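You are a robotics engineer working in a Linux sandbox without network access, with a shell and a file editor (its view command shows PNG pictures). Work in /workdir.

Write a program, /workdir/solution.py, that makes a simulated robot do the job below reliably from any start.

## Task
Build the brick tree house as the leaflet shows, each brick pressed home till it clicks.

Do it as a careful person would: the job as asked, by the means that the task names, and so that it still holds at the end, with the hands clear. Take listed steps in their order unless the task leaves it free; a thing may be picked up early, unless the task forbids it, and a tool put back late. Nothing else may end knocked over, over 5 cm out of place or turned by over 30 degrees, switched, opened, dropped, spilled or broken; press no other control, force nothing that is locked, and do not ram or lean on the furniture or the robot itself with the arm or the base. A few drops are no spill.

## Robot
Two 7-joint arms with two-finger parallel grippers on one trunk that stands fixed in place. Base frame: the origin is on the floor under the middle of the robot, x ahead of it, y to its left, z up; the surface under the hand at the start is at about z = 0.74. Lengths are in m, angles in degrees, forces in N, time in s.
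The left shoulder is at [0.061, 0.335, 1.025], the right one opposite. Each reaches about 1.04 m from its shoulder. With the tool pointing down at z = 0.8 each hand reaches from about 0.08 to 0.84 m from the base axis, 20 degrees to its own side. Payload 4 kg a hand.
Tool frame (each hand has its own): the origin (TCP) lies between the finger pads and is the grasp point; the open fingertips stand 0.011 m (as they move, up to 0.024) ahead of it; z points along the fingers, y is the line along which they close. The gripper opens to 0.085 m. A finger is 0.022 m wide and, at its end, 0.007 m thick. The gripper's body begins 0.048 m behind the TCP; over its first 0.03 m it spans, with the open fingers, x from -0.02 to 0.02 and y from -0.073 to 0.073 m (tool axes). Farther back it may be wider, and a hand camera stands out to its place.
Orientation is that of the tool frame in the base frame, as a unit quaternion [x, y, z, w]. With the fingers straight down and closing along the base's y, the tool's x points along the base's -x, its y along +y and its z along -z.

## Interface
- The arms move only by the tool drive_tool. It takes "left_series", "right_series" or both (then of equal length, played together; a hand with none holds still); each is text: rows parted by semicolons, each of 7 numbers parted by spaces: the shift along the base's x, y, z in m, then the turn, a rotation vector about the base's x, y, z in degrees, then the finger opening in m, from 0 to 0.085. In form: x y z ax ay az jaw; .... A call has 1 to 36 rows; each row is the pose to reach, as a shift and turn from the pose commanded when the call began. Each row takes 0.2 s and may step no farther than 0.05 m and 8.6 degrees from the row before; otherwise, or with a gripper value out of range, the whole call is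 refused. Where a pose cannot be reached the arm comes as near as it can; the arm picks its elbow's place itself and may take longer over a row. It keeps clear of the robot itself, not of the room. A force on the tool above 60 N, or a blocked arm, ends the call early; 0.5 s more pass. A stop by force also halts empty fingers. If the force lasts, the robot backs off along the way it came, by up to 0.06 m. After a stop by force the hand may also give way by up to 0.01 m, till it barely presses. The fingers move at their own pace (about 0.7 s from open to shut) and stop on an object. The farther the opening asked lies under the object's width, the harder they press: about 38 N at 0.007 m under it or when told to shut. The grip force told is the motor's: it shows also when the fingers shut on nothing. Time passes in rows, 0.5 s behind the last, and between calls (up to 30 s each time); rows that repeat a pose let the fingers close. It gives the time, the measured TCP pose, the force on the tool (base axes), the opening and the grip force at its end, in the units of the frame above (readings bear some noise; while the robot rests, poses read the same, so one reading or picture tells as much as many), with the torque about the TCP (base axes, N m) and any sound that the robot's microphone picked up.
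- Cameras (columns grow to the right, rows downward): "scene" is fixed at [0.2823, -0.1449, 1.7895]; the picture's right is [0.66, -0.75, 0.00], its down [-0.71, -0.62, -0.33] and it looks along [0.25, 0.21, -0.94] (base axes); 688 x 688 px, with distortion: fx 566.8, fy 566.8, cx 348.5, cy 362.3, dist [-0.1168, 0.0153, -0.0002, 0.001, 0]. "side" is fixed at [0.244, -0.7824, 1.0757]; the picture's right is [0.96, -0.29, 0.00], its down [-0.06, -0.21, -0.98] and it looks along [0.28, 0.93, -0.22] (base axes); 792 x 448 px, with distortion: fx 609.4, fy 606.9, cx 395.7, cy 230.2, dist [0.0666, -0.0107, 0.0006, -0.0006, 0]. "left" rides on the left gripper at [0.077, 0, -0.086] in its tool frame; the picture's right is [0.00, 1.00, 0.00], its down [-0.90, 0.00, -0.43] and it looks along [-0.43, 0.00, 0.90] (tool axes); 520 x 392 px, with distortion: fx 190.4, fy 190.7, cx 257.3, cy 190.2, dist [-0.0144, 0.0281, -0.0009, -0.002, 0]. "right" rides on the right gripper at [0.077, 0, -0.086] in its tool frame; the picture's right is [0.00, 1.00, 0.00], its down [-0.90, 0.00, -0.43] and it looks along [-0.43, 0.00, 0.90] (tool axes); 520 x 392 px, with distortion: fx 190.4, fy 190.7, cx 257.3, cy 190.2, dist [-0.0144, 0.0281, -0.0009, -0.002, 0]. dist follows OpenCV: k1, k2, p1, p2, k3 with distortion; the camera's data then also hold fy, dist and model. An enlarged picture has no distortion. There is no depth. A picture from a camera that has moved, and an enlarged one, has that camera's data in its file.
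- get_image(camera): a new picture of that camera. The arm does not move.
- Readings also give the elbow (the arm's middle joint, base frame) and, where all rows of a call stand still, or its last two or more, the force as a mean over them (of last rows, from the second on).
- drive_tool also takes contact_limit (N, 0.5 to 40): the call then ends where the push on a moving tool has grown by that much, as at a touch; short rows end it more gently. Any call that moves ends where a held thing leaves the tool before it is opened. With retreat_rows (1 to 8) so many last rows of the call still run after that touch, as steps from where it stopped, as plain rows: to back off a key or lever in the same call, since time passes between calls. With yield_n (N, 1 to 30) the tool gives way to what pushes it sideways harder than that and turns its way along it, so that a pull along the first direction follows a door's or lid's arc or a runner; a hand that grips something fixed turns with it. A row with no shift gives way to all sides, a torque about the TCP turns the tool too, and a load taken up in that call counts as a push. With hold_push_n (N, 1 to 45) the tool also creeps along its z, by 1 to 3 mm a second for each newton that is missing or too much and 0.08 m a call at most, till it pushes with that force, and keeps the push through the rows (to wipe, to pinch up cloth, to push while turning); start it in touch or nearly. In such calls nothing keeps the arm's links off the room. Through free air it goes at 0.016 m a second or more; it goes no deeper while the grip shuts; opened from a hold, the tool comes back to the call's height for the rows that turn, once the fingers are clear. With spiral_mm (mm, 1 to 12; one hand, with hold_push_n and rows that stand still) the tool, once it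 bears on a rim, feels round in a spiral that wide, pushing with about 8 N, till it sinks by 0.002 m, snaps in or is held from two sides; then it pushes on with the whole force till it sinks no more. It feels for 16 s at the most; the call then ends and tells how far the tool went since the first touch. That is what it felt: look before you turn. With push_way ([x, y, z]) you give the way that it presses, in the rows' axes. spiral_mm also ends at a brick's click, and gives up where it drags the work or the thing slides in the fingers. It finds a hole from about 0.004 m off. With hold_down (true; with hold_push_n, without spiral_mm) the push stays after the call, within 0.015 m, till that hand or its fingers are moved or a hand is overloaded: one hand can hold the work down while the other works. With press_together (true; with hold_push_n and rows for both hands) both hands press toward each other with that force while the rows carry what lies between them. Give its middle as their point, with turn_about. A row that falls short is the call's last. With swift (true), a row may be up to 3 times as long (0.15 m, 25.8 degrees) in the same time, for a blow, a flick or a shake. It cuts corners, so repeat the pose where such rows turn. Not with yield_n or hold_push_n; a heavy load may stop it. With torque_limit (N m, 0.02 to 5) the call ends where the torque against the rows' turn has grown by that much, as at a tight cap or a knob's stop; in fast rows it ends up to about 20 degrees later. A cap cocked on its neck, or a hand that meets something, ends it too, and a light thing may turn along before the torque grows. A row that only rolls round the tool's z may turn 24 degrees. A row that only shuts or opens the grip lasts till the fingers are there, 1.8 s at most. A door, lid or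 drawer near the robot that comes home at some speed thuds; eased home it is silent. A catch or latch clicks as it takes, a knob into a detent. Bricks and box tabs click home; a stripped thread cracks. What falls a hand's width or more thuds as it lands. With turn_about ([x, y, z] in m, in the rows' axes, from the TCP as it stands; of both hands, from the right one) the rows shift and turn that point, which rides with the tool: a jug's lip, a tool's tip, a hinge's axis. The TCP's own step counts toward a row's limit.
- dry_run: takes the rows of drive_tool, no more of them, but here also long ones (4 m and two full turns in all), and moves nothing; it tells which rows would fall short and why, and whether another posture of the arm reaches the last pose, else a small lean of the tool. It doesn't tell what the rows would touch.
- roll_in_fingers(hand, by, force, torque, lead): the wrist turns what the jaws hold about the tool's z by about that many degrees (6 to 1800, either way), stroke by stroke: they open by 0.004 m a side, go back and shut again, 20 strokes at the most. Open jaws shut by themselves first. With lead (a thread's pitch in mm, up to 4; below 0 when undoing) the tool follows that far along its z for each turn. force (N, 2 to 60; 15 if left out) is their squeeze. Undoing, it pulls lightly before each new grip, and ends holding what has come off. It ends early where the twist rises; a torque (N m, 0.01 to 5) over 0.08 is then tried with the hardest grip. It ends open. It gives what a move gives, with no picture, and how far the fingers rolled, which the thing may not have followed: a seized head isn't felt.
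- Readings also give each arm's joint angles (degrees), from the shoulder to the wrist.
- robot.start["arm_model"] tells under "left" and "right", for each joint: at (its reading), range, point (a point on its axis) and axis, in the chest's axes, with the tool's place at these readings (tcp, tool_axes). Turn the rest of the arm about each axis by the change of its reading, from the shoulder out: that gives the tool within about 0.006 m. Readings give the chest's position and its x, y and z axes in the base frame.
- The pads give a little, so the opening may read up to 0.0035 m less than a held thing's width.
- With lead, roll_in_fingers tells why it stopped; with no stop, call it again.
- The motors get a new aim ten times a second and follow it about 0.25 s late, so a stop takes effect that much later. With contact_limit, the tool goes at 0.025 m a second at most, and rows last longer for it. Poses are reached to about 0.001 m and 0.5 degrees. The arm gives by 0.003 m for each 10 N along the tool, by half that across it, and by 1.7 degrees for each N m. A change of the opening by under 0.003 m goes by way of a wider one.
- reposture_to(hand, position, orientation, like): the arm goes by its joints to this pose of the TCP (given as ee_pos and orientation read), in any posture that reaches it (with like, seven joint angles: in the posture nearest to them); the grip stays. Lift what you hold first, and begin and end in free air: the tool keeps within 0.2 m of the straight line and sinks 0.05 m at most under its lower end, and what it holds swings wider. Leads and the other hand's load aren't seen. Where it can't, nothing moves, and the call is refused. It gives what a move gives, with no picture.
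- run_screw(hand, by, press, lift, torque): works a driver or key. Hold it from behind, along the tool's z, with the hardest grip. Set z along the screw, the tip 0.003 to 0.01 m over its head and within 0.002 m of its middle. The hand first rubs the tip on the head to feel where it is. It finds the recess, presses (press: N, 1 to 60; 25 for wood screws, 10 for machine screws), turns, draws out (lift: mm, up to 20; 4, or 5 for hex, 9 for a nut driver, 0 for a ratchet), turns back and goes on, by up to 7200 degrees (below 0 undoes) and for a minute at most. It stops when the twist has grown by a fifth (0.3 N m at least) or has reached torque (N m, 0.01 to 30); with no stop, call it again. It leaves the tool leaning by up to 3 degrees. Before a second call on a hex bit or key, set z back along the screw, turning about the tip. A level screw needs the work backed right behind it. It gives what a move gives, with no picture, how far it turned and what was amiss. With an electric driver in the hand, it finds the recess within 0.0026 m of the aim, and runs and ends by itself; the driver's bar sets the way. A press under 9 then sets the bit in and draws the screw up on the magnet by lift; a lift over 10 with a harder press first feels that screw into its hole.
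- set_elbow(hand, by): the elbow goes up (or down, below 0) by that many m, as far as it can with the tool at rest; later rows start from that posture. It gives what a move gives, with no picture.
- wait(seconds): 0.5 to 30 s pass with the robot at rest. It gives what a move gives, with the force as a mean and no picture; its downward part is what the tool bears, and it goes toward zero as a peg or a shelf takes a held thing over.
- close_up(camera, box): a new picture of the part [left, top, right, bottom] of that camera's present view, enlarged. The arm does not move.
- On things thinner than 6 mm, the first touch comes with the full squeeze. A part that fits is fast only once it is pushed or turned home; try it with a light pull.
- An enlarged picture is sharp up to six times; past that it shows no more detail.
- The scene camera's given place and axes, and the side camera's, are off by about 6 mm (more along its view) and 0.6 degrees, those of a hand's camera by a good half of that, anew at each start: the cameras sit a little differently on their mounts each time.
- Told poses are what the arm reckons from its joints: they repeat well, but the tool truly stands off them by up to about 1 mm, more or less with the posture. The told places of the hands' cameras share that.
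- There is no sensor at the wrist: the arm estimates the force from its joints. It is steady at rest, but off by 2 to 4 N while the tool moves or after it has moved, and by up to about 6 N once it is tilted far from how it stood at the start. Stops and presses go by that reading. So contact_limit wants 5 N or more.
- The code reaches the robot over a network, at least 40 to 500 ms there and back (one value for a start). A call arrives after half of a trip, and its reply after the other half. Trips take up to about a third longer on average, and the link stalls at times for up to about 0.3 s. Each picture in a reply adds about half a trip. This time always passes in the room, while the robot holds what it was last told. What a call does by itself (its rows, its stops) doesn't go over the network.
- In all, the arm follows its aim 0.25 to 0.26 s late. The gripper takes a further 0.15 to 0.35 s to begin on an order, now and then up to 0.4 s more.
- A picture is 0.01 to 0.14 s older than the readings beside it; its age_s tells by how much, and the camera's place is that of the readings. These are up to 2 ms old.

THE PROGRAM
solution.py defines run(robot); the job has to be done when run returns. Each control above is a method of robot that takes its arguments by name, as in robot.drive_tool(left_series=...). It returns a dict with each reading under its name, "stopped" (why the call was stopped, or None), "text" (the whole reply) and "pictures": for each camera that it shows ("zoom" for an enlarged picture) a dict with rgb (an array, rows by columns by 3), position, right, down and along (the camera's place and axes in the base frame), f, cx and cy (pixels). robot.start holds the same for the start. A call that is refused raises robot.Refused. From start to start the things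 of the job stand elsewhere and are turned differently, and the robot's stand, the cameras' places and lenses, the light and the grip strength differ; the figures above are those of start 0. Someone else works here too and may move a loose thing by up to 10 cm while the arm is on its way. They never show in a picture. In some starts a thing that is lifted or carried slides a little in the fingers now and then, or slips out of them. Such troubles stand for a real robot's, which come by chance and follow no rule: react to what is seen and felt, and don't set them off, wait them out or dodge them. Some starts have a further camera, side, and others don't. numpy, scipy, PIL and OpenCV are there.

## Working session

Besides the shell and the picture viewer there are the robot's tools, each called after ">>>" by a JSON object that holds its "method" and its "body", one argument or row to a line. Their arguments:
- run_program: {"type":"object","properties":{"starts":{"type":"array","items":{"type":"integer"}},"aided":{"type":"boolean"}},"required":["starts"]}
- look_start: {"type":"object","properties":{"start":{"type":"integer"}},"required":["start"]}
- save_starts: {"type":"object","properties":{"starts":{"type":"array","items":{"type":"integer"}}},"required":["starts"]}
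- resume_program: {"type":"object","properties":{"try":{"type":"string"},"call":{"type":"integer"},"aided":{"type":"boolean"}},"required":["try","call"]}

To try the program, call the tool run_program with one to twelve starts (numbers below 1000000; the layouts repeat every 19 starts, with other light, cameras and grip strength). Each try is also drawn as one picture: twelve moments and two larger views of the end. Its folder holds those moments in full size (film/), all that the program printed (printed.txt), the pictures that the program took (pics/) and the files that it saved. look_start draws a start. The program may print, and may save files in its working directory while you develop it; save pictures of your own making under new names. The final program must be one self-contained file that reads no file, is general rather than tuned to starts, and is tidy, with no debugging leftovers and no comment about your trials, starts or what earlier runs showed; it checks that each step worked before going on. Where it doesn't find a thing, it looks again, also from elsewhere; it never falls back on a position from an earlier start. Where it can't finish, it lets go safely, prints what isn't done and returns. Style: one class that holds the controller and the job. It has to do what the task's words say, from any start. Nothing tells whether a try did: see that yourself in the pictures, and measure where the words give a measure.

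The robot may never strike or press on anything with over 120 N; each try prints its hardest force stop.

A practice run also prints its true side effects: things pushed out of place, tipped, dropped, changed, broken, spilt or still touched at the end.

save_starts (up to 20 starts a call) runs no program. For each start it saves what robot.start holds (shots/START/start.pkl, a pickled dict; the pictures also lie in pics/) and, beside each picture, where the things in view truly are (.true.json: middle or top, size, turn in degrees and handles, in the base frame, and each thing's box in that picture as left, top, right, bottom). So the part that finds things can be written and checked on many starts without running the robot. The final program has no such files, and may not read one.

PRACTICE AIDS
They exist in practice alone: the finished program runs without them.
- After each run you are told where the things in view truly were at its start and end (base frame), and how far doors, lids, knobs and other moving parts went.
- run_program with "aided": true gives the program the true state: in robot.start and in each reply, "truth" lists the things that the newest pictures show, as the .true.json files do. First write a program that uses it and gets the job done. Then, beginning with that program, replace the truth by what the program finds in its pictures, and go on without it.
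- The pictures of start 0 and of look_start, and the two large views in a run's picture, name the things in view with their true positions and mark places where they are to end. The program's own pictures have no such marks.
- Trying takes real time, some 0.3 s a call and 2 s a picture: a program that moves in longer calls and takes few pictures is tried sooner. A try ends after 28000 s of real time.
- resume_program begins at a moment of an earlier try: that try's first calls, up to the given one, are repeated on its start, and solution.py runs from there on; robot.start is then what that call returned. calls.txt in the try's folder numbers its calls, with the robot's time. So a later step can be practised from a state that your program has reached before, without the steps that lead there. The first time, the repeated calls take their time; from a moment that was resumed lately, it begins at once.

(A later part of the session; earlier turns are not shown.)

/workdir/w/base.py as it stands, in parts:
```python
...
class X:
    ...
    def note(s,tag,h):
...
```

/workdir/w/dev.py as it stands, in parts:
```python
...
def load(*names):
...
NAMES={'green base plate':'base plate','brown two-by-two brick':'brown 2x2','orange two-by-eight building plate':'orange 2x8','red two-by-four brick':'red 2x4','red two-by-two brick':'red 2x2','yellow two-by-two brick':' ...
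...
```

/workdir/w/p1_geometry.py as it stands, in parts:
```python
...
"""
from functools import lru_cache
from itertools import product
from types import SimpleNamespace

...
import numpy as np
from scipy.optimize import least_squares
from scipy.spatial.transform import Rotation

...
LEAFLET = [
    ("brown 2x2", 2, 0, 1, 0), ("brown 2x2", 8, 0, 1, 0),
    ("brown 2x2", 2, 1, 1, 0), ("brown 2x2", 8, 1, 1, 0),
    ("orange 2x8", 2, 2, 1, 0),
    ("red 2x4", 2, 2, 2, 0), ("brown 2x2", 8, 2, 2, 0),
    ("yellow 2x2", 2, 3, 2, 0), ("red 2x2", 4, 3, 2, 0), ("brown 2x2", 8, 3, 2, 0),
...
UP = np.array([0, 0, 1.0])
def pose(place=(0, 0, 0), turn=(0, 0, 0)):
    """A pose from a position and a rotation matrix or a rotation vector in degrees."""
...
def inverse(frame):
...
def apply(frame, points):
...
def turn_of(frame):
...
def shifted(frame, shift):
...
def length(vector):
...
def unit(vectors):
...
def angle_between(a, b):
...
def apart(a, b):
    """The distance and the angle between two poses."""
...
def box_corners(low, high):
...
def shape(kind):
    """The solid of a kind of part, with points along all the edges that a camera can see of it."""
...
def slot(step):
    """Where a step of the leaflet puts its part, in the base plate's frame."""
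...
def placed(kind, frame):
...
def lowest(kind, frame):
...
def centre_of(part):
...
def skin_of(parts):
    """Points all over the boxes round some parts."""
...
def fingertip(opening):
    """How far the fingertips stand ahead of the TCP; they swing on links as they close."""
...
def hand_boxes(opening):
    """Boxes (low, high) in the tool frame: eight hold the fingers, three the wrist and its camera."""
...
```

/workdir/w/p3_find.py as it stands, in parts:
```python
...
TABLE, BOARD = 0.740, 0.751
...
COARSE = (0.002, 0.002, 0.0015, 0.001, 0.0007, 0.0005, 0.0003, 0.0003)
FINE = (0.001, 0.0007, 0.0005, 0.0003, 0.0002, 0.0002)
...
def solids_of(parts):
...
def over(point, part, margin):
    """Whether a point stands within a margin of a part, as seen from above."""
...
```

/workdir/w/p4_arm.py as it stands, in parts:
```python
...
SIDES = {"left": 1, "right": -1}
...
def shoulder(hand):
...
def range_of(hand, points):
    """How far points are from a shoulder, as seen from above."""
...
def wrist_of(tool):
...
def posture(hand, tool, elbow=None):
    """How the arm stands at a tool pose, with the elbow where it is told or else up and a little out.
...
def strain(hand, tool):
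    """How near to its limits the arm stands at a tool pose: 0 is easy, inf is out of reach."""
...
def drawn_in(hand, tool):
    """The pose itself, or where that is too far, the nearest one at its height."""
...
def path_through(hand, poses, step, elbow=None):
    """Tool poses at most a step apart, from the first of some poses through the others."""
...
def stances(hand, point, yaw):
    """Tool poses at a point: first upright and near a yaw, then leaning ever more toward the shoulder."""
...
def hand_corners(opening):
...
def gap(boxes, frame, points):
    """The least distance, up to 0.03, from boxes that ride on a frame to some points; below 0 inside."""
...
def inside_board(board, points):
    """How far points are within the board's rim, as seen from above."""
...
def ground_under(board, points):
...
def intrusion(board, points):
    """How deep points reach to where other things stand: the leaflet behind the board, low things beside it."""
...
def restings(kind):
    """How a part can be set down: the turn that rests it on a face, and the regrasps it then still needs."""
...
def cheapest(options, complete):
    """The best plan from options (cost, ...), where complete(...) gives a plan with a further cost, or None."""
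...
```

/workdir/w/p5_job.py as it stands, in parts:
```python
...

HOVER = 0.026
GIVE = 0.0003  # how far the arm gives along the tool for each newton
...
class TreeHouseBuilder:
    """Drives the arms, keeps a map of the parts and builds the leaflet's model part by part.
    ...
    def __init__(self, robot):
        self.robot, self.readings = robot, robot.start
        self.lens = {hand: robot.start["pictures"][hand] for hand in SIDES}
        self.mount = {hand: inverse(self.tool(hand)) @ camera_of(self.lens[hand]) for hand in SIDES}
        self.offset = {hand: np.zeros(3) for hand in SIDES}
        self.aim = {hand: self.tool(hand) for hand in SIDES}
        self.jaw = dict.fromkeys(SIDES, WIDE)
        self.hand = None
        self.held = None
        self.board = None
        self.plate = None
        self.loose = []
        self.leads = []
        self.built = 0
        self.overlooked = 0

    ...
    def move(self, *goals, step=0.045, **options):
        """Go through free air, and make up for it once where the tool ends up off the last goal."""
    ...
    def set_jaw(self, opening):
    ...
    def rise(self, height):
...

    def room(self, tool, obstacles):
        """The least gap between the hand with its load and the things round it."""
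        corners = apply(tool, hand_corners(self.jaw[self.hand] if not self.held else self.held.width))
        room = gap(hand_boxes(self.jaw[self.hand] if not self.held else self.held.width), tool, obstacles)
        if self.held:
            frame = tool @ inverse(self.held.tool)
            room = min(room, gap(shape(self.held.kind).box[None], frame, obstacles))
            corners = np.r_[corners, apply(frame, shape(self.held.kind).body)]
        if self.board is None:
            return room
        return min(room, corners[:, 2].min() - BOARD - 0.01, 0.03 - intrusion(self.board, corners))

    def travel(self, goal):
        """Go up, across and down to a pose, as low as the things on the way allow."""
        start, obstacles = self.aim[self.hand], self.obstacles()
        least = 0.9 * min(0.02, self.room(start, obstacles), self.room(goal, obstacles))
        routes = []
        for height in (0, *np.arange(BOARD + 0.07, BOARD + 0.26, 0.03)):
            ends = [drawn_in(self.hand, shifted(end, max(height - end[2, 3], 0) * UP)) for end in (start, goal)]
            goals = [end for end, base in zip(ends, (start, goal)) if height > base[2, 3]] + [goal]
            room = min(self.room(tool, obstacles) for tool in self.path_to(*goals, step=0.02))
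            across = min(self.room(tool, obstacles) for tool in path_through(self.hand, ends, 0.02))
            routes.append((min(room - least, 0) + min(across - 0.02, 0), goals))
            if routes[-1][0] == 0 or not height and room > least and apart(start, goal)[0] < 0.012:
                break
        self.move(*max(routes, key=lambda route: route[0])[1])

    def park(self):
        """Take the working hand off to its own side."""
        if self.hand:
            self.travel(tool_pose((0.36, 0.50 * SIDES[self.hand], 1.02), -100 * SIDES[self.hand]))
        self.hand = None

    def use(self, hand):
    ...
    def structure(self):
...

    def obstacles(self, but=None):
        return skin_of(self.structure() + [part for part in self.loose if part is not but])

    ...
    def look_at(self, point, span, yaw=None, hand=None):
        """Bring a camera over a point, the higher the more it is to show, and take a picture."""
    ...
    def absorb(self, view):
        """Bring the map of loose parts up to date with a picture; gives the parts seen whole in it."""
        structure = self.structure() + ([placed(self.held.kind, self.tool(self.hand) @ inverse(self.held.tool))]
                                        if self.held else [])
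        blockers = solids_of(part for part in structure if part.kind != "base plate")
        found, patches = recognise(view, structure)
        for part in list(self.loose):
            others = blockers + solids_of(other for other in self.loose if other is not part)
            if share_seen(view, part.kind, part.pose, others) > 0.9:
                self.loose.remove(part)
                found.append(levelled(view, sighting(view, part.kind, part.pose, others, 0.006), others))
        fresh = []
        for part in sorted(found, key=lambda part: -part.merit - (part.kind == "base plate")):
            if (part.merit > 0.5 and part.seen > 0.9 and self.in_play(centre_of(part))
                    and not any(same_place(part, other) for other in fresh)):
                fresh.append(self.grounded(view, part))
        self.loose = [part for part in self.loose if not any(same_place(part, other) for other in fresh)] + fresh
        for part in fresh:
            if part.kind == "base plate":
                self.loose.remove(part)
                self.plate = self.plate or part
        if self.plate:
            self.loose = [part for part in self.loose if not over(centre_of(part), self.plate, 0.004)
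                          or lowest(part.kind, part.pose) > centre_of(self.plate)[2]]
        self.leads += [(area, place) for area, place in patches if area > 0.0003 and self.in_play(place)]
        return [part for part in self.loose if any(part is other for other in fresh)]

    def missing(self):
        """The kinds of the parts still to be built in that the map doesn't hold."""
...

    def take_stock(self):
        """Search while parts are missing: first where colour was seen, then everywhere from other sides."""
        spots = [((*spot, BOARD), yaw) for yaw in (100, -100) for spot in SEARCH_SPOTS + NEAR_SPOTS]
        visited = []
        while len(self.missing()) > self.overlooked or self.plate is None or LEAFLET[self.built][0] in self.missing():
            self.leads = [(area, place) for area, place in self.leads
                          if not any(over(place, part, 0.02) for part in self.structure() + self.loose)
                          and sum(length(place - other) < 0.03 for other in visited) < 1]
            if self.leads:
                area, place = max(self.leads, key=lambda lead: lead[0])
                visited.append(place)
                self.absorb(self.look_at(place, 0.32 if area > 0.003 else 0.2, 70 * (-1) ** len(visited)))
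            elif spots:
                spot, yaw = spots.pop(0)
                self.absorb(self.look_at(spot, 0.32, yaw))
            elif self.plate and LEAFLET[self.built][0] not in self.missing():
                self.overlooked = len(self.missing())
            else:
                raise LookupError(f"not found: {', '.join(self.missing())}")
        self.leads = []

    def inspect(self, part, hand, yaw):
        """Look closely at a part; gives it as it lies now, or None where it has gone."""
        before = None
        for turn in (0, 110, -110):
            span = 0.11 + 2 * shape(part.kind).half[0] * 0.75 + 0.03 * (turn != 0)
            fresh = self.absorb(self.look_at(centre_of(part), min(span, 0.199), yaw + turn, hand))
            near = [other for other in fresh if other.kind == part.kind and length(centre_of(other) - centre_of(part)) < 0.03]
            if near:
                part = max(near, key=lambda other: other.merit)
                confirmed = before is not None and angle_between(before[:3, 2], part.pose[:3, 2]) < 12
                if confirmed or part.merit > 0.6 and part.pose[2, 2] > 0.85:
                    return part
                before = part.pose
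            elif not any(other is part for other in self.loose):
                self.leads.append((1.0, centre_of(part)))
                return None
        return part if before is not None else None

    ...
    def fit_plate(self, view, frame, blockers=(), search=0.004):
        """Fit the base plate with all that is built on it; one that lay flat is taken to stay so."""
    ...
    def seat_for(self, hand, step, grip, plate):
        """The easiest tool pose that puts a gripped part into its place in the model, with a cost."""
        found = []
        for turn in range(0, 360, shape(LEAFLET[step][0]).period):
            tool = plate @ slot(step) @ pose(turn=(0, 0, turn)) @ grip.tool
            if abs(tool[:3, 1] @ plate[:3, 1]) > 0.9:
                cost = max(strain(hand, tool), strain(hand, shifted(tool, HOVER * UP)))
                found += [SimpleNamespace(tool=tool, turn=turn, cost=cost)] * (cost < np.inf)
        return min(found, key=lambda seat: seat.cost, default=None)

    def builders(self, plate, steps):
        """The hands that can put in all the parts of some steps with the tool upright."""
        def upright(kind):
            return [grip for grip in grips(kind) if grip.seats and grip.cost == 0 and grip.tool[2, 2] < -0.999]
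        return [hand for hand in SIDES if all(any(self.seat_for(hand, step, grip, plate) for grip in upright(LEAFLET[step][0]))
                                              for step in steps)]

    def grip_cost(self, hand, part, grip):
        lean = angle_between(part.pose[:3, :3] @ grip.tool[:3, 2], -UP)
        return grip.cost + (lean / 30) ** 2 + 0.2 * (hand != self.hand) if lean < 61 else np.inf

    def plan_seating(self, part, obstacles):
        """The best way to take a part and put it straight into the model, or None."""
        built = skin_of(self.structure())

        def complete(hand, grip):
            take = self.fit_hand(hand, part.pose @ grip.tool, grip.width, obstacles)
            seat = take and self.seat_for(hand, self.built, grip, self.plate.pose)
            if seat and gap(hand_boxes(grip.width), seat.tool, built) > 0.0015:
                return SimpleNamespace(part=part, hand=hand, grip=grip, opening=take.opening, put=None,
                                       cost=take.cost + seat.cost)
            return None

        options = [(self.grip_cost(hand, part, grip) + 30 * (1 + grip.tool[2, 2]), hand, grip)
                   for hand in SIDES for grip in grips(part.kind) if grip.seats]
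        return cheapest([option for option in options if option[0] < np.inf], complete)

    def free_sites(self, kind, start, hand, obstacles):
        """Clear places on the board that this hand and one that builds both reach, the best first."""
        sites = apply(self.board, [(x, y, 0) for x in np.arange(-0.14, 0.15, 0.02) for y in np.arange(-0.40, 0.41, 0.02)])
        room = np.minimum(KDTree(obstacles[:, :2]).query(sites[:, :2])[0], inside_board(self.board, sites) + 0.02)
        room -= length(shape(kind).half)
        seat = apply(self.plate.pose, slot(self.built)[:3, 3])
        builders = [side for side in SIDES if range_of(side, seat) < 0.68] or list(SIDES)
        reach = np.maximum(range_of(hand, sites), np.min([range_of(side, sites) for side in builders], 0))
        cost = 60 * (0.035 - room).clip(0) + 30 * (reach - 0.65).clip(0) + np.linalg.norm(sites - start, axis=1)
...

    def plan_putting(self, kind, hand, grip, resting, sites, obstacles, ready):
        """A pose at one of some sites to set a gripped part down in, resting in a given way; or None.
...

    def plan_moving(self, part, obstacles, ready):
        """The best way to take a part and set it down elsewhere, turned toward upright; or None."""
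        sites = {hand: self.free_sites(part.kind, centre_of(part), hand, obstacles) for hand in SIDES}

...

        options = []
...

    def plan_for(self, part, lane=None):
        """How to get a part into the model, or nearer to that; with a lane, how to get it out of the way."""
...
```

```bash
cd /workdir/w; python3 - <<'E'
s=open('p5_job.py').read()
def cut(s,a,b,new):
    i=s.index(a); j=s.index(b,i) if b else len(s); return s[:i]+new+s[j:]
s=s.replace('HOVER = 0.026','HOVER = 0.030')
s=s.replace("        self.leads = []\n        self.built = 0","        self.leads = []\n        self.lane = np.zeros((0, 3))\n        self.built = 0")
s=cut(s,'    def room(self, tool, obstacles):','    def park(self):','''    def room(self, tool, obstacles):
        """The least gap between the working hand with its load and the things round it."""
        opening = self.held.width if self.held else self.jaw[self.hand]
        room, corners = gap(hand_boxes(opening), tool, obstacles), apply(tool, hand_corners(opening))
        if self.held:
            solid, frame = shape(self.held.kind), tool @ inverse(self.held.tool)
            room, corners = min(room, gap(solid.box[None], frame, obstacles)), np.r_[corners, apply(frame, solid.body)]
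        if self.board is None:
            return room
        return min(room, corners[:, 2].min() - BOARD - 0.01, 0.03 - intrusion(self.board, corners))

    def travel(self, goal):
        """Go up, across and down to a pose, as low as the things on the way allow."""
        ends, obstacles, routes = (self.aim[self.hand], goal), self.obstacles(), []
        funnels = [(end, self.room(end, obstacles)) for end in ends]

        def spare(tool):
            wanted = min(room + np.dot(apart(tool, end), (0.4, 0.0005)) for end, room in funnels)
            return self.room(tool, obstacles) - min(wanted, 0.022)

        for height in (0, *np.arange(BOARD + 0.08, BOARD + 0.27, 0.03)):
            goals = [drawn_in(self.hand, shifted(end, (height - end[2, 3]) * UP))
                     for end in ends if end[2, 3] < height] + [goal]
            routes.append((min(spare(tool) for tool in self.path_to(*goals, step=0.02)), goals))
            if routes[-1][0] > -0.002:
                break
        self.move(*max(routes, key=lambda route: round(route[0], 3))[1])

''')
s=s.replace('''    def obstacles(self, but=None):''','''    def forget(self, part):
        self.loose = [other for other in self.loose if other is not part]

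    def obstacles(self, but=None):''')
s=s.replace("self.loose.remove(part)","self.forget(part)")
s=cut(s,'    def take_stock(self):','    def inspect(self','''    def take_stock(self):
        """Search while parts are missing: first where colour was seen, then all round from other sides."""
        spots = [(apply(self.board, (x, y, 0)), yaw) for x, y, yaw in
                 product((-0.22, -0.04, 0.14), (-0.48, -0.24, 0, 0.24, 0.48), (100, -100))]
        origin, visited = self.tool(self.hand or "left")[:3, 3], []
        while len(self.missing()) > self.overlooked or self.stuck():
            self.leads = [(area, place) for area, place in self.leads
                          if not any(over(place, part, 0.02) for part in self.structure() + self.loose if area < 1)
                          and not any(length(place - other) < 0.03 for other in visited)]
            if self.leads and len(visited) < 20:
                area, place = max(self.leads, key=lambda lead: lead[0])
                visited.append(place)
                self.absorb(self.look_at(place, 0.32 if area > 0.003 else 0.19, 70 * (-1) ** len(visited)))
            elif spots:
                spots.sort(key=lambda spot: (spot[1], -length(spot[0] - origin)))
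                spot, yaw = spots.pop()
                self.absorb(self.look_at(spot, 0.32, yaw))
            elif self.stuck():
                raise LookupError(f"not found: {', '.join(self.missing())}")
            else:
                self.overlooked = len(self.missing())
        self.leads = []

    def stuck(self):
        return self.plate is None or not any(part.kind == LEAFLET[self.built][0] for part in self.loose)

''')
s=cut(s,'    def builders(self','    def grip_cost','''    def builders(self, plate, spare=0.0):
        """The hands that reach all of the model with the tool upright, were the base plate at this pose."""
        trunks = apply(plate, [slot(0)[:3, 3], slot(1)[:3, 3]])
        return [hand for hand in SIDES if np.all(np.abs(range_of(hand, trunks) - 0.525) < 0.15 - spare)]

    def borne(self, plate, spare=0.0):
        """Whether the base plate would lie firm under the pressing."""
        strip = apply(plate, box_corners((-0.068 - spare, -0.028 - spare, 0), (0.068 + spare, 0.028 + spare, 0)))
        return bool(np.abs(strip[:, 2] - ground_under(self.board, strip)).max() < 0.004)

    def in_lane(self, shift):
        """The loose parts that the base plate would run into when shifted so."""
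        way = np.linspace(0.015 * unit(shift), shift, 12) @ self.plate.pose[:3, :3]
        half = shape("base plate").half + (0.008, 0.008, 1)
        return [part for part in self.loose
                if (np.abs(apply(inverse(self.plate.pose), skin_of([part])[::5]) - way[:, None]) < half).all(2).any()]

    def plate_shift(self):
        """The shift that takes the base plate to a place fit to build on; None where it lies well."""
        frame = self.plate.pose
        if self.borne(frame) and self.builders(frame):
            return None
        yaw, options = np.degrees(np.arctan2(frame[1, 0], frame[0, 0])), []
        for x, y in product(np.arange(-0.15, 0.1, 0.015), np.arange(-0.36, 0.37, 0.02)):
            site = pose(apply(self.board, (x, y, 0)), (0, 0, yaw))
            hands, shift = self.builders(site, 0.025), (site - frame)[:3, 3] * (1, 1, 0)
            if hands and self.borne(site, 0.022):
                options.append((length(shift) + 0.15 * (2 - len(hands)), shift))
        return cheapest(options, lambda shift: SimpleNamespace(shift=shift, cost=0.12 * len(self.in_lane(shift)))).shift

''')
s=s.replace('''        room = np.minimum(KDTree(obstacles[:, :2]).query(sites[:, :2])[0], inside_board(self.board, sites) + 0.02)
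        room -= length(shape(kind).half)
        seat = apply(self.plate.pose, slot(self.built)[:3, 3])
        builders = [side for side in SIDES if range_of(side, seat) < 0.68] or list(SIDES)
''','''        room = KDTree(np.r_[obstacles, self.lane][:, :2]).query(sites[:, :2])[0]
        room = np.minimum(room, inside_board(self.board, sites) + 0.02) - length(shape(kind).half)
        builders = self.builders(self.plate.pose) or list(SIDES)
''')
s=s.replace('''    def plan_seating(self, part, obstacles):
        """The best way to take a part and put it straight into the model, or None."""
        built = skin_of(self.structure())
''','''    def plan_seating(self, part, obstacles=None):
        """The best way to take a part and put it straight into the model, or None."""
        built, obstacles = skin_of(self.structure()), self.obstacles(part) if obstacles is None else obstacles
''')
s=s.replace('''    def plan_moving(self, part, obstacles, ready):
        """The best way to take a part and set it down elsewhere, turned toward upright; or None."""
''','''    def plan_moving(self, part, ready):
        """The best way to take a part and set it down elsewhere, turned toward upright; or None."""
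        obstacles = self.obstacles(part)
''')
s=cut(s,'    def plan_for(self',None,'''    def plan_using(self, part):
        return self.plan_seating(part) or self.plan_moving(part, True)

    def plan_clearing(self, part):
        return self.plan_moving(part, False)

    def plan_dragging(self, part, shift):
        """A hand and its pose with the shut fingertips on a part, from which it can slide the part so."""
        solid, upward = shape(part.kind), np.abs(part.pose[2, :3]).argmax() == np.arange(3)
        half = np.diff(solid.box, axis=0)[0] / 2
        local = solid.skin - solid.box.mean(0)
        top = (local @ (upward * np.sign(part.pose[2, :3])) > half @ upward - 1e-6)
        spots = skin_of([part])[top & (upward | (np.abs(local) < np.maximum(half - 0.009, 0.004))).all(1)]
        cost = np.linalg.norm(spots - centre_of(part), axis=1) + 10 * (0.02 - inside_board(self.board, spots)).clip(0)
        others = self.structure()[1:] if part is self.plate else self.structure()
        obstacles = skin_of(others + [other for other in self.loose if other is not part])
        for spot in spots[cost.argsort()[::12]]:
            for hand in sorted(SIDES, key=lambda side: max(range_of(side, np.array([spot, spot + shift])))):
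                for stance in stances(hand, spot, 0):
                    tools = [shifted(stance @ pose((0, 0, -fingertip(0))), share * shift) for share in (0, 0.5, 1)]
                    if all(strain(hand, shifted(tool, lift * UP)) < 1 for tool in tools for lift in (0, 0.03)) and all(
                            gap(hand_boxes(0), tool, obstacles) > 0.004
                            and intrusion(self.board, apply(tool, hand_corners(0))) < 0.005 for tool in tools):
                        return hand, tools[0]
        raise RuntimeError(f"no hand gets at the {part.kind}")

    # ------------------------------------------------------------ handling

    def take(self, plan):
        """Grip a part as planned and lift it."""
        self.use(plan.hand)
        tool = plan.part.pose @ plan.grip.tool
        self.jaw[self.hand] = plan.opening
        self.travel(drawn_in(self.hand, tool @ pose((0, 0, -0.035))))
        if abs(self.readings[f"{self.hand}_grip_width"] - plan.opening) > 0.003:
            self.set_jaw(plan.opening)
        self.move(tool, contact_limit=8)
        self.forget(plan.part)
        self.held = SimpleNamespace(kind=plan.part.kind, tool=plan.grip.tool, width=plan.grip.width)
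        self.set_jaw(plan.grip.width - 0.009)
        self.rise(0.035)

    def release(self, opening):
        self.held = None
        self.set_jaw(opening)
        self.rise(0.035)

    def set_down(self, put):
        """Lower the held part onto the board and let go of it."""
        tool = put.pose @ self.held.tool
        self.travel(drawn_in(self.hand, shifted(tool, 0.03 * UP)))
        self.drive(self.path_to(tool, step=0.004), contact_limit=7)
        self.loose.append(placed(self.held.kind, put.pose))
        self.release(put.opening)

    def drag(self, part, shift):
        """Press on a part with the shut fingers and slide it."""
        hand, tool = self.plan_dragging(part, shift)
        self.use(hand)
        self.jaw[hand] = 0
        self.travel(shifted(tool, 0.025 * UP))
        self.set_jaw(0)
        if self.drive(self.path_to(shifted(tool, -0.016 * UP), step=0.003), contact_limit=6):
            self.drive(self.path_to(shifted(self.aim[hand], shift), step=0.01), hold_push_n=8, push_way=[0, 0, -1])
            self.aim[hand] = self.tool(hand)
            part.pose = shifted(part.pose, (self.aim[hand] - tool)[:3, 3] * (1, 1, 0))
        self.rise(0.04)

    def fit_held(self, view):
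        """Measure how the held part sits between the fingers."""
        held, tool = self.held, self.tool(self.hand)
        axes = np.abs(held.tool[:3, :3])
        slack = (*axes @ (0.005, 0.002, 0.005), *axes @ (1, 8, 1))
        best = None
        for pitch in (0, 12, -12):
            frame = tool @ pose(turn=(0, pitch, 0)) @ inverse(held.tool)
            found = fit(view, [(held.kind, np.eye(4))], frame, slack, COARSE + FINE[-2:], (), 0.007 if best else 0.003)
            best = found if not best or found.score > best.score else best
            if best.score > 0.6:
                break
        if best.score < 0.45:
            raise RuntimeError(f"the held {held.kind} can't be made out")
        held.tool = inverse(best.pose) @ tool
        return placed(held.kind, best.pose)

    def align(self):
        """Hover over the held part's place and measure both in one picture; gives the tool pose that seats it."""
        sure = False
        for _ in range(6):
            seat = self.seat_for(self.hand, self.built, self.held, self.plate.pose)
            if not seat or gap(hand_boxes(self.held.width), seat.tool, skin_of(self.structure())) < 0.0003:
                raise RuntimeError(f"the {self.held.kind} has to be gripped anew")
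            hover = shifted(seat.tool, HOVER * UP)
            distance, angle = apart(hover, self.tool(self.hand))
            if sure and distance < 0.004 and angle < 3:
                return seat.tool
            self.travel(hover)
            view = self.picture(apply(hover, (0.01, 0, 0.035)), 0.10 + shape(self.held.kind).half[0])
            plate = self.fit_plate(view, self.plate.pose, solids_of([self.fit_held(view)]))
            sure = plate.rim > 0.45 and plate.score > 0.45
            if sure:
                self.plate.pose = plate.pose
            else:
                self.find_plate()
        raise RuntimeError(f"the {self.held.kind} can't be lined up")

    def press(self, seat):
        """Press the held part home; tells whether it clicked. The hand ends without load."""
        above = shifted(seat, 0.0075 * UP)
        if self.drive(self.path_to(above, step=0.004) + [above], contact_limit=8):
            return False
        seat = shifted(seat, (above - self.tool(self.hand))[:3, 3] * (0.7, 0.7, 0))
        for force in (15, 26, 38):
            stopped = self.drive(self.path_to(shifted(seat, -force * GIVE * UP), step=0.002))
            clicked = "click" in self.readings.get("heard", "")
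            if clicked or stopped or self.readings[f"{self.hand}_force"][2] > 38:
                break
        rest = shifted(seat, (self.tool(self.hand) - seat)[2, 3] * UP)
        self.drive(self.path_to(rest, step=0.006))
        return clicked

    def sits_home(self):
        """Look whether the part of the present step stands in its place in the model."""
        kind, place = LEAFLET[self.built][0], slot(self.built)
        for turn in (0, 120):
            part = placed(kind, self.plate.pose @ place)
            self.loose.append(part)
            view = self.look_at(centre_of(part), 0.13 + shape(kind).half[0],
                                posture(self.hand, self.aim[self.hand]).yaw + turn, self.hand)
            plate = self.fit_plate(view, self.plate.pose)
            self.forget(part)
            found = fit(view, [(kind, np.eye(4))], plate.pose @ place, (0.004, 0.004, 0.004, 3, 3, 3), COARSE + FINE[-2:],
                        solids_of(self.structure()))
            distance, angle = apart(found.pose, plate.pose @ place)
            if min(found.score, plate.score, plate.rim) > 0.45 and distance < 0.002 and angle < 3:
                self.plate.pose = plate.pose
                return True
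        return False

    def seat(self):
        """Put the held part into the model."""
        for _ in range(4):
            if self.press(self.align()):
                self.release(self.held.width + 0.014)
                if not self.sits_home():
                    raise RuntimeError(f"the {LEAFLET[self.built][0]} doesn't stand in its place")
                self.built += 1
                return
            self.rise(HOVER)
        raise RuntimeError(f"the {self.held.kind} doesn't click")

    def free_hand(self):
        """Set down what the working hand holds, or note where it was lost, and lift the hand clear."""
        if self.held and self.readings[f"{self.hand}_grip_width"] > self.jaw[self.hand] + 0.003:
            self.held.width = self.readings[f"{self.hand}_grip_width"]
            self.rise(0.035)
            obstacles = self.obstacles()
            sites = self.free_sites(self.held.kind, self.aim[self.hand][:3, 3], self.hand, obstacles)
            for resting, _ in restings(self.held.kind):
                put = self.plan_putting(self.held.kind, self.hand, self.held, resting, sites, obstacles, False)
                if put:
                    return self.set_down(put)
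        if self.held:
            self.leads.append((1.0, np.r_[self.aim[self.hand][:2, 3], BOARD]))
        return self.release(self.held.width + 0.016 if self.held else self.jaw[self.hand])

    # ------------------------------------------------------------ the job

    def advance(self):
        """Do the next thing: clear the base plate's way, slide it, bring a part to hand or build it in."""
        self.take_stock()
        shift, kind = self.plate_shift(), LEAFLET[self.built][0]
        strays = [part for part in self.loose if over(centre_of(part), self.plate, 0.004)]
        self.lane = np.zeros((0, 3))
        if shift is not None:
            strays += self.in_lane(shift)
            self.lane = np.concatenate([skin_of([self.plate]) + step for step in np.linspace(0, shift, 5)])
            if not strays:
                self.drag(self.plate, shift)
                return self.find_plate()
        parts = strays or [part for part in self.loose if part.kind == kind]
        planner = self.plan_using if shift is None and all(part.kind == kind for part in parts) else self.plan_clearing
        plans = [self.plan_seating(part) for part in parts if planner == self.plan_using]
        plans = list(filter(None, plans)) or list(islice(filter(None, map(planner, parts)), 1))
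        plan = min(plans, key=lambda plan: plan.cost, default=None)
        part = plan.part if plan else parts[0]
        hand = plan.hand if plan else min(SIDES, key=lambda side: range_of(side, centre_of(part)))
        part = self.inspect(part, hand, posture(hand, part.pose @ plan.grip.tool).yaw if plan else 0)
        plan = part and planner(part)
        if plan:
            self.take(plan)
            return self.set_down(plan.put) if plan.put else self.seat()
        if part:
            site = self.free_sites(part.kind, centre_of(part), hand, self.obstacles(part))[0]
            self.drag(part, (site - centre_of(part)) * (1, 1, 0))
        return None

    def build(self):
        for hand in SIDES:
            self.use(hand)
        self.survey()
        for hand in SIDES:
            self.calibrate(hand)
        self.take_stock()
        self.find_plate()
        while self.built < len(LEAFLET):
            step, troubles = self.built, 0
            for _ in range(30):
                try:
                    self.advance()
                except RuntimeError as trouble:
                    print(f"Trying again: {trouble}.")
                    troubles += 1
                    self.free_hand()
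                if self.built > step or troubles > 8:
                    break
            if self.built == step:
                raise LookupError(f"the {LEAFLET[step][0]} won't go in")

    def run(self):
        try:
            self.build()
            print("The tree house is built: every part clicked home and was seen in its place.")
        except (RuntimeError, LookupError, self.robot.Refused) as trouble:
            print(f"Stopped: {trouble}. Not built in: {', '.join(kind for kind, *_ in LEAFLET[self.built:])}.")
            with suppress(RuntimeError, self.robot.Refused):
                self.free_hand()
        with suppress(RuntimeError, self.robot.Refused):
            self.park()


def run(robot):
    TreeHouseBuilder(robot).run()
''')
open('p5_job.py','w').write(s)
s=open('p1_geometry.py').read()
s=s.replace('''from functools import lru_cache
from itertools import product
''','''from collections import Counter
from contextlib import suppress
from functools import lru_cache
from itertools import islice, product
''').replace('from scipy.optimize import least_squares\n','from scipy.spatial import KDTree\n')
open('p1_geometry.py','w').write(s)
E
cat > trace.py <<'E'


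# ======== development only
import pickle, time, os
np.set_printoptions(precision=1, suppress=True, linewidth=200)
LOG = []; T0 = time.time(); B = TreeHouseBuilder; CALLS = [0]; TRUTH = {}
VERBOSE = open('trace.txt', 'w')
def say(s, *a):
    print('%5.0f c%-4d' % (s.readings['clock'], CALLS[0]), *a, file=VERBOSE, flush=True)
def mm(v): return np.asarray(v) * 1000
def brief(p):
    if p is None: return 'None'
    return '%s@%s tilt%.0f yaw%.0f m%.2f' % (p.kind, np.round(mm(centre_of(p))).astype(int), angle_between(p.pose[:3, 2], UP), np.degrees(np.arctan2(p.pose[1, 0], p.pose[0, 0])), getattr(p, 'merit', 0))
def wrap(name, before=None, after=None):
    f = getattr(B, name)
    def g(s, *a, **k):
        c = before(s, *a, **k) if before else None
        t = time.process_time()
        try: r = f(s, *a, **k)
        except Exception as e:
            if not getattr(e, 'said', 0): say(s, '!!', name, repr(e)); e.said = 1
            raise
        if after: after(s, r, c, *a, **k)
        return r
    setattr(B, name, g)
class Spy:
    def __init__(s, r): s.r = r; s.start = r.start; s.Refused = r.Refused; s.last = None
    def __getattr__(s, n):
        def call(**k):
            CALLS[0] += 1; s.last = getattr(s.r, n)(**k); return s.last
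        return call
def snap(s): return dict(board=s.board, plate=s.plate and s.plate.pose.copy(), built=s.built, loose=[(p.kind, p.pose.copy()) for p in s.loose], held=s.held and dict(vars(s.held)), offsets=dict(s.offset))
def _pic(s, r, c, point, span):
    rep = s.robot.last; pic = dict(rep['pictures']['zoom']); pic['rgb'] = cv2.imencode('.png', pic['rgb'])[1]
    LOG.append(dict(hand=s.hand, pic=pic, tool=s.tool(s.hand), jaw=round(s.readings[s.hand + '_grip_width'], 3), offset=s.offset[s.hand], truth=rep.get('truth'), call=CALLS[0], tag=STACK[-1] if STACK else '', **snap(s)))
    say(s, '  pic', len(LOG) - 1, LOG[-1]['tag'], s.hand, np.round(mm(point)), round(span, 2))
wrap('picture', after=_pic)
STACK = []
def tagged(name):
    f = getattr(B, name)
    def g(s, *a, **k):
        STACK.append(name)
        try: return f(s, *a, **k)
        finally: STACK.pop()
    setattr(B, name, g)
for n in ('survey', 'take_stock', 'inspect', 'calibrate', 'find_plate', 'align', 'sits_home', 'press', 'take', 'set_down', 'drag', 'release'): tagged(n)
def _drive(s, r, c, path, **k):
    R = s.readings; h = s.hand; e = s.tool(h); tag = STACK[-1] if STACK else ''
    extra = [l for l in R['text'].split('\n') if 'reach' in l or 'heard' in l or 'felt' in l]
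    d, a = apart(e, path[-1])
    if tag in ('press', 'drag') or r or extra or d > 0.002 or a > 1:
        say(s, '   drive', tag, h, 'to', mm(path[-1][:3, 3]), 'err', mm((e - path[-1])[:3, 3]), '%.1fdeg' % a, 'F', R[h + '_force'], 'T', R[h + '_wrist_torque'], 'w', R[h + '_grip_width'], (r or '')[:110], [x[:120] for x in extra if 'stopped' not in x])
wrap('drive', after=_drive)
wrap('absorb', after=lambda s, r, c, v: say(s, '   fresh:', '; '.join(brief(p) for p in r), '| missing', len(s.missing())))
wrap('survey', after=lambda s, r, c: say(s, 'board', mm(s.board[:3, 3]), turn_of(s.board), 'plate', brief(s.plate), 'missing', s.missing()))
wrap('calibrate', after=lambda s, r, c, h: say(s, 'offset', h, mm(s.offset[h])))
wrap('find_plate', after=lambda s, r, c: say(s, 'plate', brief(s.plate)))
wrap('fit_plate', after=lambda s, r, c, v, fr, *a, **k: say(s, '   plate fit %.2f rim %.2f n %d' % (r.score, r.rim, r.count), 'moved', mm((r.pose - fr)[:3, 3]), turn_of(r.pose @ inverse(fr))))
wrap('fit_held', before=lambda s, v: s.held.tool.copy(), after=lambda s, r, c, v: say(s, '   held score %.2f' % FITS[-1].score, 'moved(tool axes)', mm(apply(inverse(s.held.tool), shape(r.kind).centre) - apply(inverse(c), shape(r.kind).centre)), turn_of(inverse(s.held.tool) @ c)))
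wrap('take', before=lambda s, p: say(s, 'TAKE', brief(p.part), p.hand, 'lean %.0f' % angle_between((p.part.pose @ p.grip.tool)[:3, 2], -UP), 'gripcost %.1f cost %.1f open %.3f' % (p.grip.cost, p.cost, p.opening), 'PUT ' + brief(placed(p.part.kind, p.put.pose)) if p.put else 'SEAT %d' % s.built))
wrap('drag', before=lambda s, p, sh: say(s, 'DRAG', brief(p), mm(sh)))
wrap('press', before=lambda s, seat: say(s, '  press seat', mm(seat[:3, 3])), after=lambda s, r, c, seat: say(s, '  clicked' if r else '  !! NO CLICK'))
def _home(s, r, c):
    d = inverse(s.plate.pose @ slot(s.built)) @ FITS[-1].pose
    say(s, '  home' if r else '  !! NOT HOME', s.built, 'score %.2f' % FITS[-1].score, mm(d[:3, 3]), turn_of(d), 'real %.0f cpu %.0f' % (time.time() - T0, time.process_time()))
wrap('sits_home', after=_home)
FITS = []; _fit = fit
def fit(*a, **k):
    FITS[:] = [_fit(*a, **k)]; return FITS[0]
def run(robot):
    b = B(Spy(robot))
    try: b.run()
    finally:
        pickle.dump(LOG, open('log.pkl', 'wb')); print('real %.0f cpu %.0f sim %.0f pics %d calls %d' % (time.time() - T0, time.process_time(), b.readings['clock'], len(LOG), CALLS[0]))
E
cat > mk.sh <<'E'
#!/bin/bash
# mk.sh [extra dev files]: builds solution.py
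cd /workdir/w; cat p1_geometry.py p2_fit.py p3_find.py p4_arm.py p5_job.py "$@" > ../solution.py; python3 -m pyflakes ../solution.py 2>/dev/null; python3 -c "import ast;ast.parse(open('../solution.py').read())"; wc -l ../solution.py
E
chmod +x mk.sh; ./mk.sh trace.py
cat > mock.py <<'E'
"""Planner on the true layouts, without physics or pictures."""
from dev import *
import numpy as np
g=load('p1_geometry','p2_fit','p3_find','p4_arm','p5_job'); globals().update(g)
np.set_printoptions(precision=1,suppress=True,linewidth=200)
def truth(s):
    T={}
    for f in glob.glob(f'/workdir/shots/{s}/pics/*.true.json'):
        j=json.load(open(f)); j=j if isinstance(j,list) else j.get('things',j)
        for t in j: T[(t['name'],tuple(t['centre']))]=t
    P=[]
    for t in T.values():
        k=NAMES[t['name']]; so=shape(k); R=pose(turn=(0,0,t['yaw']))
        if t['tilt']>60: R=pose(turn=(0,0,t['yaw']))@pose(turn=(90,0,0))
        elif t['tilt']: R=pose(turn=(0,t['tilt']*(1 if t['centre'][0]>0.66 else -1),0))@R
        F=shifted(R,np.array(t['centre'])-apply(R,so.box.mean(0))); z=0.751 if t['foot_top_z'][0]>0.746 else 0.740
        P.append(placed(k,shifted(F,(z-lowest(k,F))*UP)))
    return P
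class Rob:
    Refused=ValueError
    def __init__(s,n): s.start=pickle.load(open(f'/workdir/shots/{n}/start.pkl','rb'))
class M(TreeHouseBuilder):
    def tool(s,h): return s.aim[h] if hasattr(s,'aim') else super().tool(h)
    def path_to(s,*goals,step=0.045): return path_through(s.hand,[s.aim[s.hand],*goals],step)
    def drive(s,path,**k):
        for p in path:
            if length(wrist_of(p)-shoulder(s.hand))>0.729: s.note.append('FAR%.0f'%(1000*length(wrist_of(p)-shoulder(s.hand)))); break
        s.rows+=len(path)+3; s.aim[s.hand]=path[-1]; s.readings[s.hand+'_grip_width']=s.held.width if s.held else s.jaw[s.hand]
        if k.get('contact_limit')==6: s.aim[s.hand]=shifted(path[-1],0.016*UP); return 'touch'
    def picture(s,*a): return None
    def inspect(s,p,h,yaw): s.look_at(centre_of(p),0.15,yaw,h); return p
    def find_plate(s):
        s.look_at(centre_of(s.plate),0.3)
        if inside_board(s.board,centre_of(s.plate))>0: s.plate.pose=pose((*s.plate.pose[:2,3],BOARD),(0,0,np.degrees(np.arctan2(s.plate.pose[1,0],s.plate.pose[0,0]))))
    def survey(s): pass
    def calibrate(s,h): pass
    def take(s,p):
        s.note.append(('' if not p.put else 'mv:')+p.hand[0]+'%.0f'%angle_between((p.part.pose@p.grip.tool)[:3,2],-UP)+('(%s %.1f)'%(p.part.kind,p.cost) if p.cost>5 else '')); super().take(p)
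    def drag(s,p,sh): s.note.append('DRAG %s %s'%(p.kind,sh[:2]*1000)); super().drag(p,sh)
    def seat(s):
        seat=s.seat_for(s.hand,s.built,s.held,s.plate.pose); s.travel(shifted(seat.tool,HOVER*UP)); s.aim[s.hand]=seat.tool; s.release(0.046); s.built+=1
if __name__=='__main__':
  for n in map(int,sys.argv[1:]):
    P=truth(n); m=M(Rob(n)); m.note=[]; m.rows=0; m.plate=[p for p in P if p.kind=='base plate'][0]; m.loose=[p for p in P if p is not m.plate]
    ys=[centre_of(p)[1] for p in P]; by={0:.03,1:.15,2:.16,3:.198,4:.25,5:.25,6:.198,7:.155,8:.144,9:.102,10:.15,11:.055,12:.15,13:.2,14:.146,15:.036,16:.215,17:.028,18:.178}[n]
    m.board=pose((0.661,by,BOARD)); t=time.time(); m.run(); print(n,'%.0fs'%(time.time()-t),'rows',m.rows,' '.join(m.note))
E
OMP_NUM_THREADS=1 python3 mock.py 0 1 2 3
```

```text
1537 ../solution.pyTraceback (most recent call last):
  File "/workdir/w/mock.py", line 46, in <module>
    m.board=pose((0.661,by,BOARD)); t=time.time(); m.run(); print(n,'%.0fs'%(time.time()-t),'rows',m.rows,' '.join(m.note))
                                                   ~~~~~^^
  File "parts", line 1452, in run
  File "parts", line 1440, in build
  File "parts", line 1413, in advance
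  File "parts", line 1174, in plan_seating
  File "parts", line 792, in cheapest
  File "parts", line 1166, in complete
  File "parts", line 1123, in seat_for
TypeError: can't multiply sequence by non-int of type 'numpy.bool'
```

```bash
cd /workdir/w; wc -l p*.py trace.py; grep -c "" p5_job.py; grep -n "    def " p5_job.py | awk '{print $3}' | cut -d'(' -f1 | sort | uniq -d
python3 - <<'E'
s=open('p5_job.py').read()
s=s.replace('''                found += [SimpleNamespace(tool=tool, turn=turn, cost=cost)] * (cost < np.inf)
        return min(found, key=lambda seat: seat.cost, default=None)''','''                found.append(SimpleNamespace(tool=tool, cost=cost))
        return min((seat for seat in found if seat.cost < np.inf), key=lambda seat: seat.cost, default=None)''')
open('p5_job.py','w').write(s)
E
OMP_NUM_THREADS=1 python3 mock.py 0 1 2 3
```

```text
  216 p1_geometry.py
  179 p2_fit.py
  242 p3_find.py
  159 p4_arm.py
  667 p5_job.py
   74 trace.py
 1537 total
667
complete
The tree house is built: every part clicked home and was seen in its place.
0 2s rows 1089 r0 l0 l0 l0 l0 r15 l7 l0 l0 l15 l0 l21 l7 r0 r0
The tree house is built: every part clicked home and was seen in its place.
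1 20s rows 1405 DRAG base plate [46. -2.] l0 l0 l0 l7 mv:r0 l0 l17 l15 l0 mv:r15 l0 mv:r0 l0 l0 mv:r0 l0 l7 l0 l0
The tree house is built: every part clicked home and was seen in its place.
2 9s rows 1238 DRAG base plate [93. -6.] l0 l0 l0 l0 r0 r0 r7 l0 l21 r19 l0 l8 l0 mv:l23(light green 2x4 5.4) l0 l0
The tree house is built: every part clicked home and was seen in its place.
3 3s rows 1207 l0 l0 l7 l8 l15 l15 l15 l0 l21 mv:l0(brown 2x2 20.3) mv:l30(brown 2x2 8.1) l0 l7 l0 l0 l0 l7
```

```bash
cd /workdir/w; ./mk.sh trace.py; OMP_NUM_THREADS=1 python3 mock.py 4 5 6 7 8 9 10 11 12 13 14 15 16 17 18 | grep -v "^The tree"
```

```text
1537 ../solution.py
4 11s rows 1236 mv:l0 DRAG base plate [70.  6.] l0 l0 l0 l7 l7 l0 l7 l0 l0 l15 l0 l0 l0 mv:r15 l0 mv:r8 l0
5 7s rows 1237 mv:l0 DRAG base plate [-78. -21.] l0 l0 l0 l0 l0 l0 l15 l0 l0 l13 l0 l0 l0 l7 mv:r15 l0
6 5s rows 1105 l0 l0 l0 l0 mv:r8 l0 l0 l0 l0 l15 l18 l8 mv:l15 l0 l0 l7 l0
7 27s rows 1434 l0 l0 l0 l0 mv:l23 l0 mv:r0 l0 l15 l0 l20 mv:r0 l0 l14 mv:l15 l0 l0 mv:r0 l0 l0
8 12s rows 1284 l0 l8 l0 r7 l8 mv:r0 l0 l17 l19 l7 l15 l0 mv:r7 l0 l0 l15 l8
9 18s rows 1341 mv:l0 mv:l0 mv:l0 DRAG base plate [ 97.4 -28. ] l0 l0 l0 l0 r7 l0 l0 l0 l0 l7 r0 l15 l0 l0 l0
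10 3s rows 1274 DRAG base plate [50. -5.] l0 l0 l0 l0 r8 l0 l0 l0 r7 r15 l0 l7 DRAG green 2x6 [-118.  131.] l0 r8 l8
11 11s rows 1189 mv:l0 mv:l0 DRAG base plate [-107.   20.] l0 l0 l0 l0 r15 l14 l0 l0 l8 l0 l0 r15 l7 l0 l0
12 13s rows 1443 mv:l8 mv:l0 DRAG base plate [-226.4    6. ] l0 l0 l0 l0 r0 r8 l13 l0 r0 l0 l0 r0 mv:l30 l0 l0 r0
13 3s rows 1133 l0 l0 l0 l0 r7(orange 2x8 6.7) r0 l0 l0 r7 r20 r19 l7 l0 r15 l7
14 2s rows 1053 DRAG base plate [61. -2.] l0 l0 l0 l0 l15 l0 l7 l0 r0 r7 r0 l7 l0 l8 l0
15 12s rows 1402 DRAG base plate [61.  2.] l0 l0 l8 l8 r0 mv:r15 l0 r8 r22 r7 mv:r22 l0 l0 r0 l8 r0 l0
16 6s rows 1207 l0 l0 l0 l0 mv:l23 l0 r15 l0 l0 l7 mv:l22 l0 l0 l0 l0 l0 l19
17 3s rows 1114 DRAG base plate [-127. -118.] l0 l0 l0 r0 r15 r0 r0 l0 l20 l7 l7 l23 l0 r0 r0
18 7s rows 1223 DRAG base plate [-61. -16.] l0 l0 l0 l0 mv:r8 l0 l0 l0 l0 l7 l8 l22 l0 l0 l0 mv:r15 l0
```

>>> {"method": "run_program", "body": {
  "starts": [0],
  "aided": true
}}

```text
start 0: the program ran to its end; ended at 789 s after 559 calls; force stops 0; side effects: none; picture: runs/007_start0/film.png
truly, at the start (base frame, m): green base plate middle [0.593, 0.019, 0.756], turned -95.0 degrees; brown two-by-two brick middle [0.615, 0.409, 0.763], turned -118.0 degrees; brown two-by-two brick middle [0.521, 0.395, 0.763], turned 26.0 degrees; brown two-by-two brick middle [0.683, -0.064, 0.763], turned -110.0 degrees; brown two-by-two brick middle [0.784, 0.284, 0.763], turned 0.0 degrees; orange two-by-eight building plate middle [0.746, 0.138, 0.756], turned 82.0 degrees; red two-by-four brick middle [0.758, -0.038, 0.763], turned -17.0 degrees; brown two-by-two brick middle [0.826, 0.34, 0.763], turned -21.0 degrees; yellow two-by-two brick middle [0.527, 0.175, 0.763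], turned -106.0 degrees; red two-by-two brick middle [0.462, -0.192, 0.752], turned -148.0 degrees; brown two-by-two brick middle [0.462, 0.322, 0.752], turned 13.0 degrees; blue two-by-two sloped brick middle [0.597, 0.162, 0.763], turned -147.0 degrees; blue two-by-two sloped brick middle [0.467, 0.022, 0.757], turned -90.0 degrees; green two-by-six brick middle [0.741, 0.029, 0.763], turned -10.0 degrees; light green two-by-four brick middle [0.569, -0.19, 0.763], turned -140.0 degrees; green two-by-two brick middle [0.491, -0.055, 0.763], turned 63.0 degrees
truly, at the end (base frame, m): green base plate middle [0.597, -0.001, 0.756], turned -96.0 degrees; brown two-by-two brick middle [0.662, 0.21, 0.763], turned -140.0 degrees; brown two-by-two brick middle [0.584, 0.251, 0.763], turned -60.0 degrees; brown two-by-two brick middle [0.591, -0.049, 0.769], turned -6.0 degrees; brown two-by-two brick middle [0.785, 0.284, 0.763], turned 0.0 degrees; orange two-by-eight building plate middle [0.747, 0.138, 0.756], turned 82.0 degrees; red two-by-four brick middle [0.759, -0.038, 0.763], turned -17.0 degrees; brown two-by-two brick middle [0.826, 0.34, 0.763], turned -21.0 degrees; yellow two-by-two brick middle [0.528, 0.175, 0.763], turned -106.0 degrees; red two-by-two brick middle [0.462, -0.192, 0.752], turned -148.0 degrees; brown two-by-two brick middle [0.602, 0.046, 0.769], turned -96.0 degrees; blue two-by-two sloped brick middle [0.598, 0.162, 0.763], turned -147.0 degrees; blue two-by-two sloped brick middle [0.463, 0.022, 0.752], turned -85.0 degrees; green two-by-six brick middle [0.742, 0.029, 0.763], turned -10.0 degrees; light green two-by-four brick middle [0.57, -0.19, 0.763], turned -140.0 degrees; green two-by-two brick middle [0.492, -0.055,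 0.763], turned 63.0 degrees
Trying again: the brown 2x2 doesn't click.
Trying again: the brown 2x2 doesn't click.
Trying again: the brown 2x2 doesn't click.
Trying again: the brown 2x2 doesn't click.
Trying again: the brown 2x2 doesn't click.
Trying again: the brown 2x2 doesn't click.
Trying again: the brown 2x2 doesn't click.
Trying again: the brown 2x2 doesn't click.
Trying again: the brown 2x2 doesn't click.
Trying again: the brown 2x2 doesn't click.
Trying again: the brown 2x2 doesn't click.
Stopped: the brown 2x2 won't go in. Not built in: brown 2x2, brown 2x2, orange 2x8, red 2x4, brown 2x2, yellow 2x2, red 2x2, brown 2x2, blue slope, blue slope, green 2x6, light green 2x4, green 2x2.
real 1153 cpu 43 sim 789 pics 79 calls 559
```

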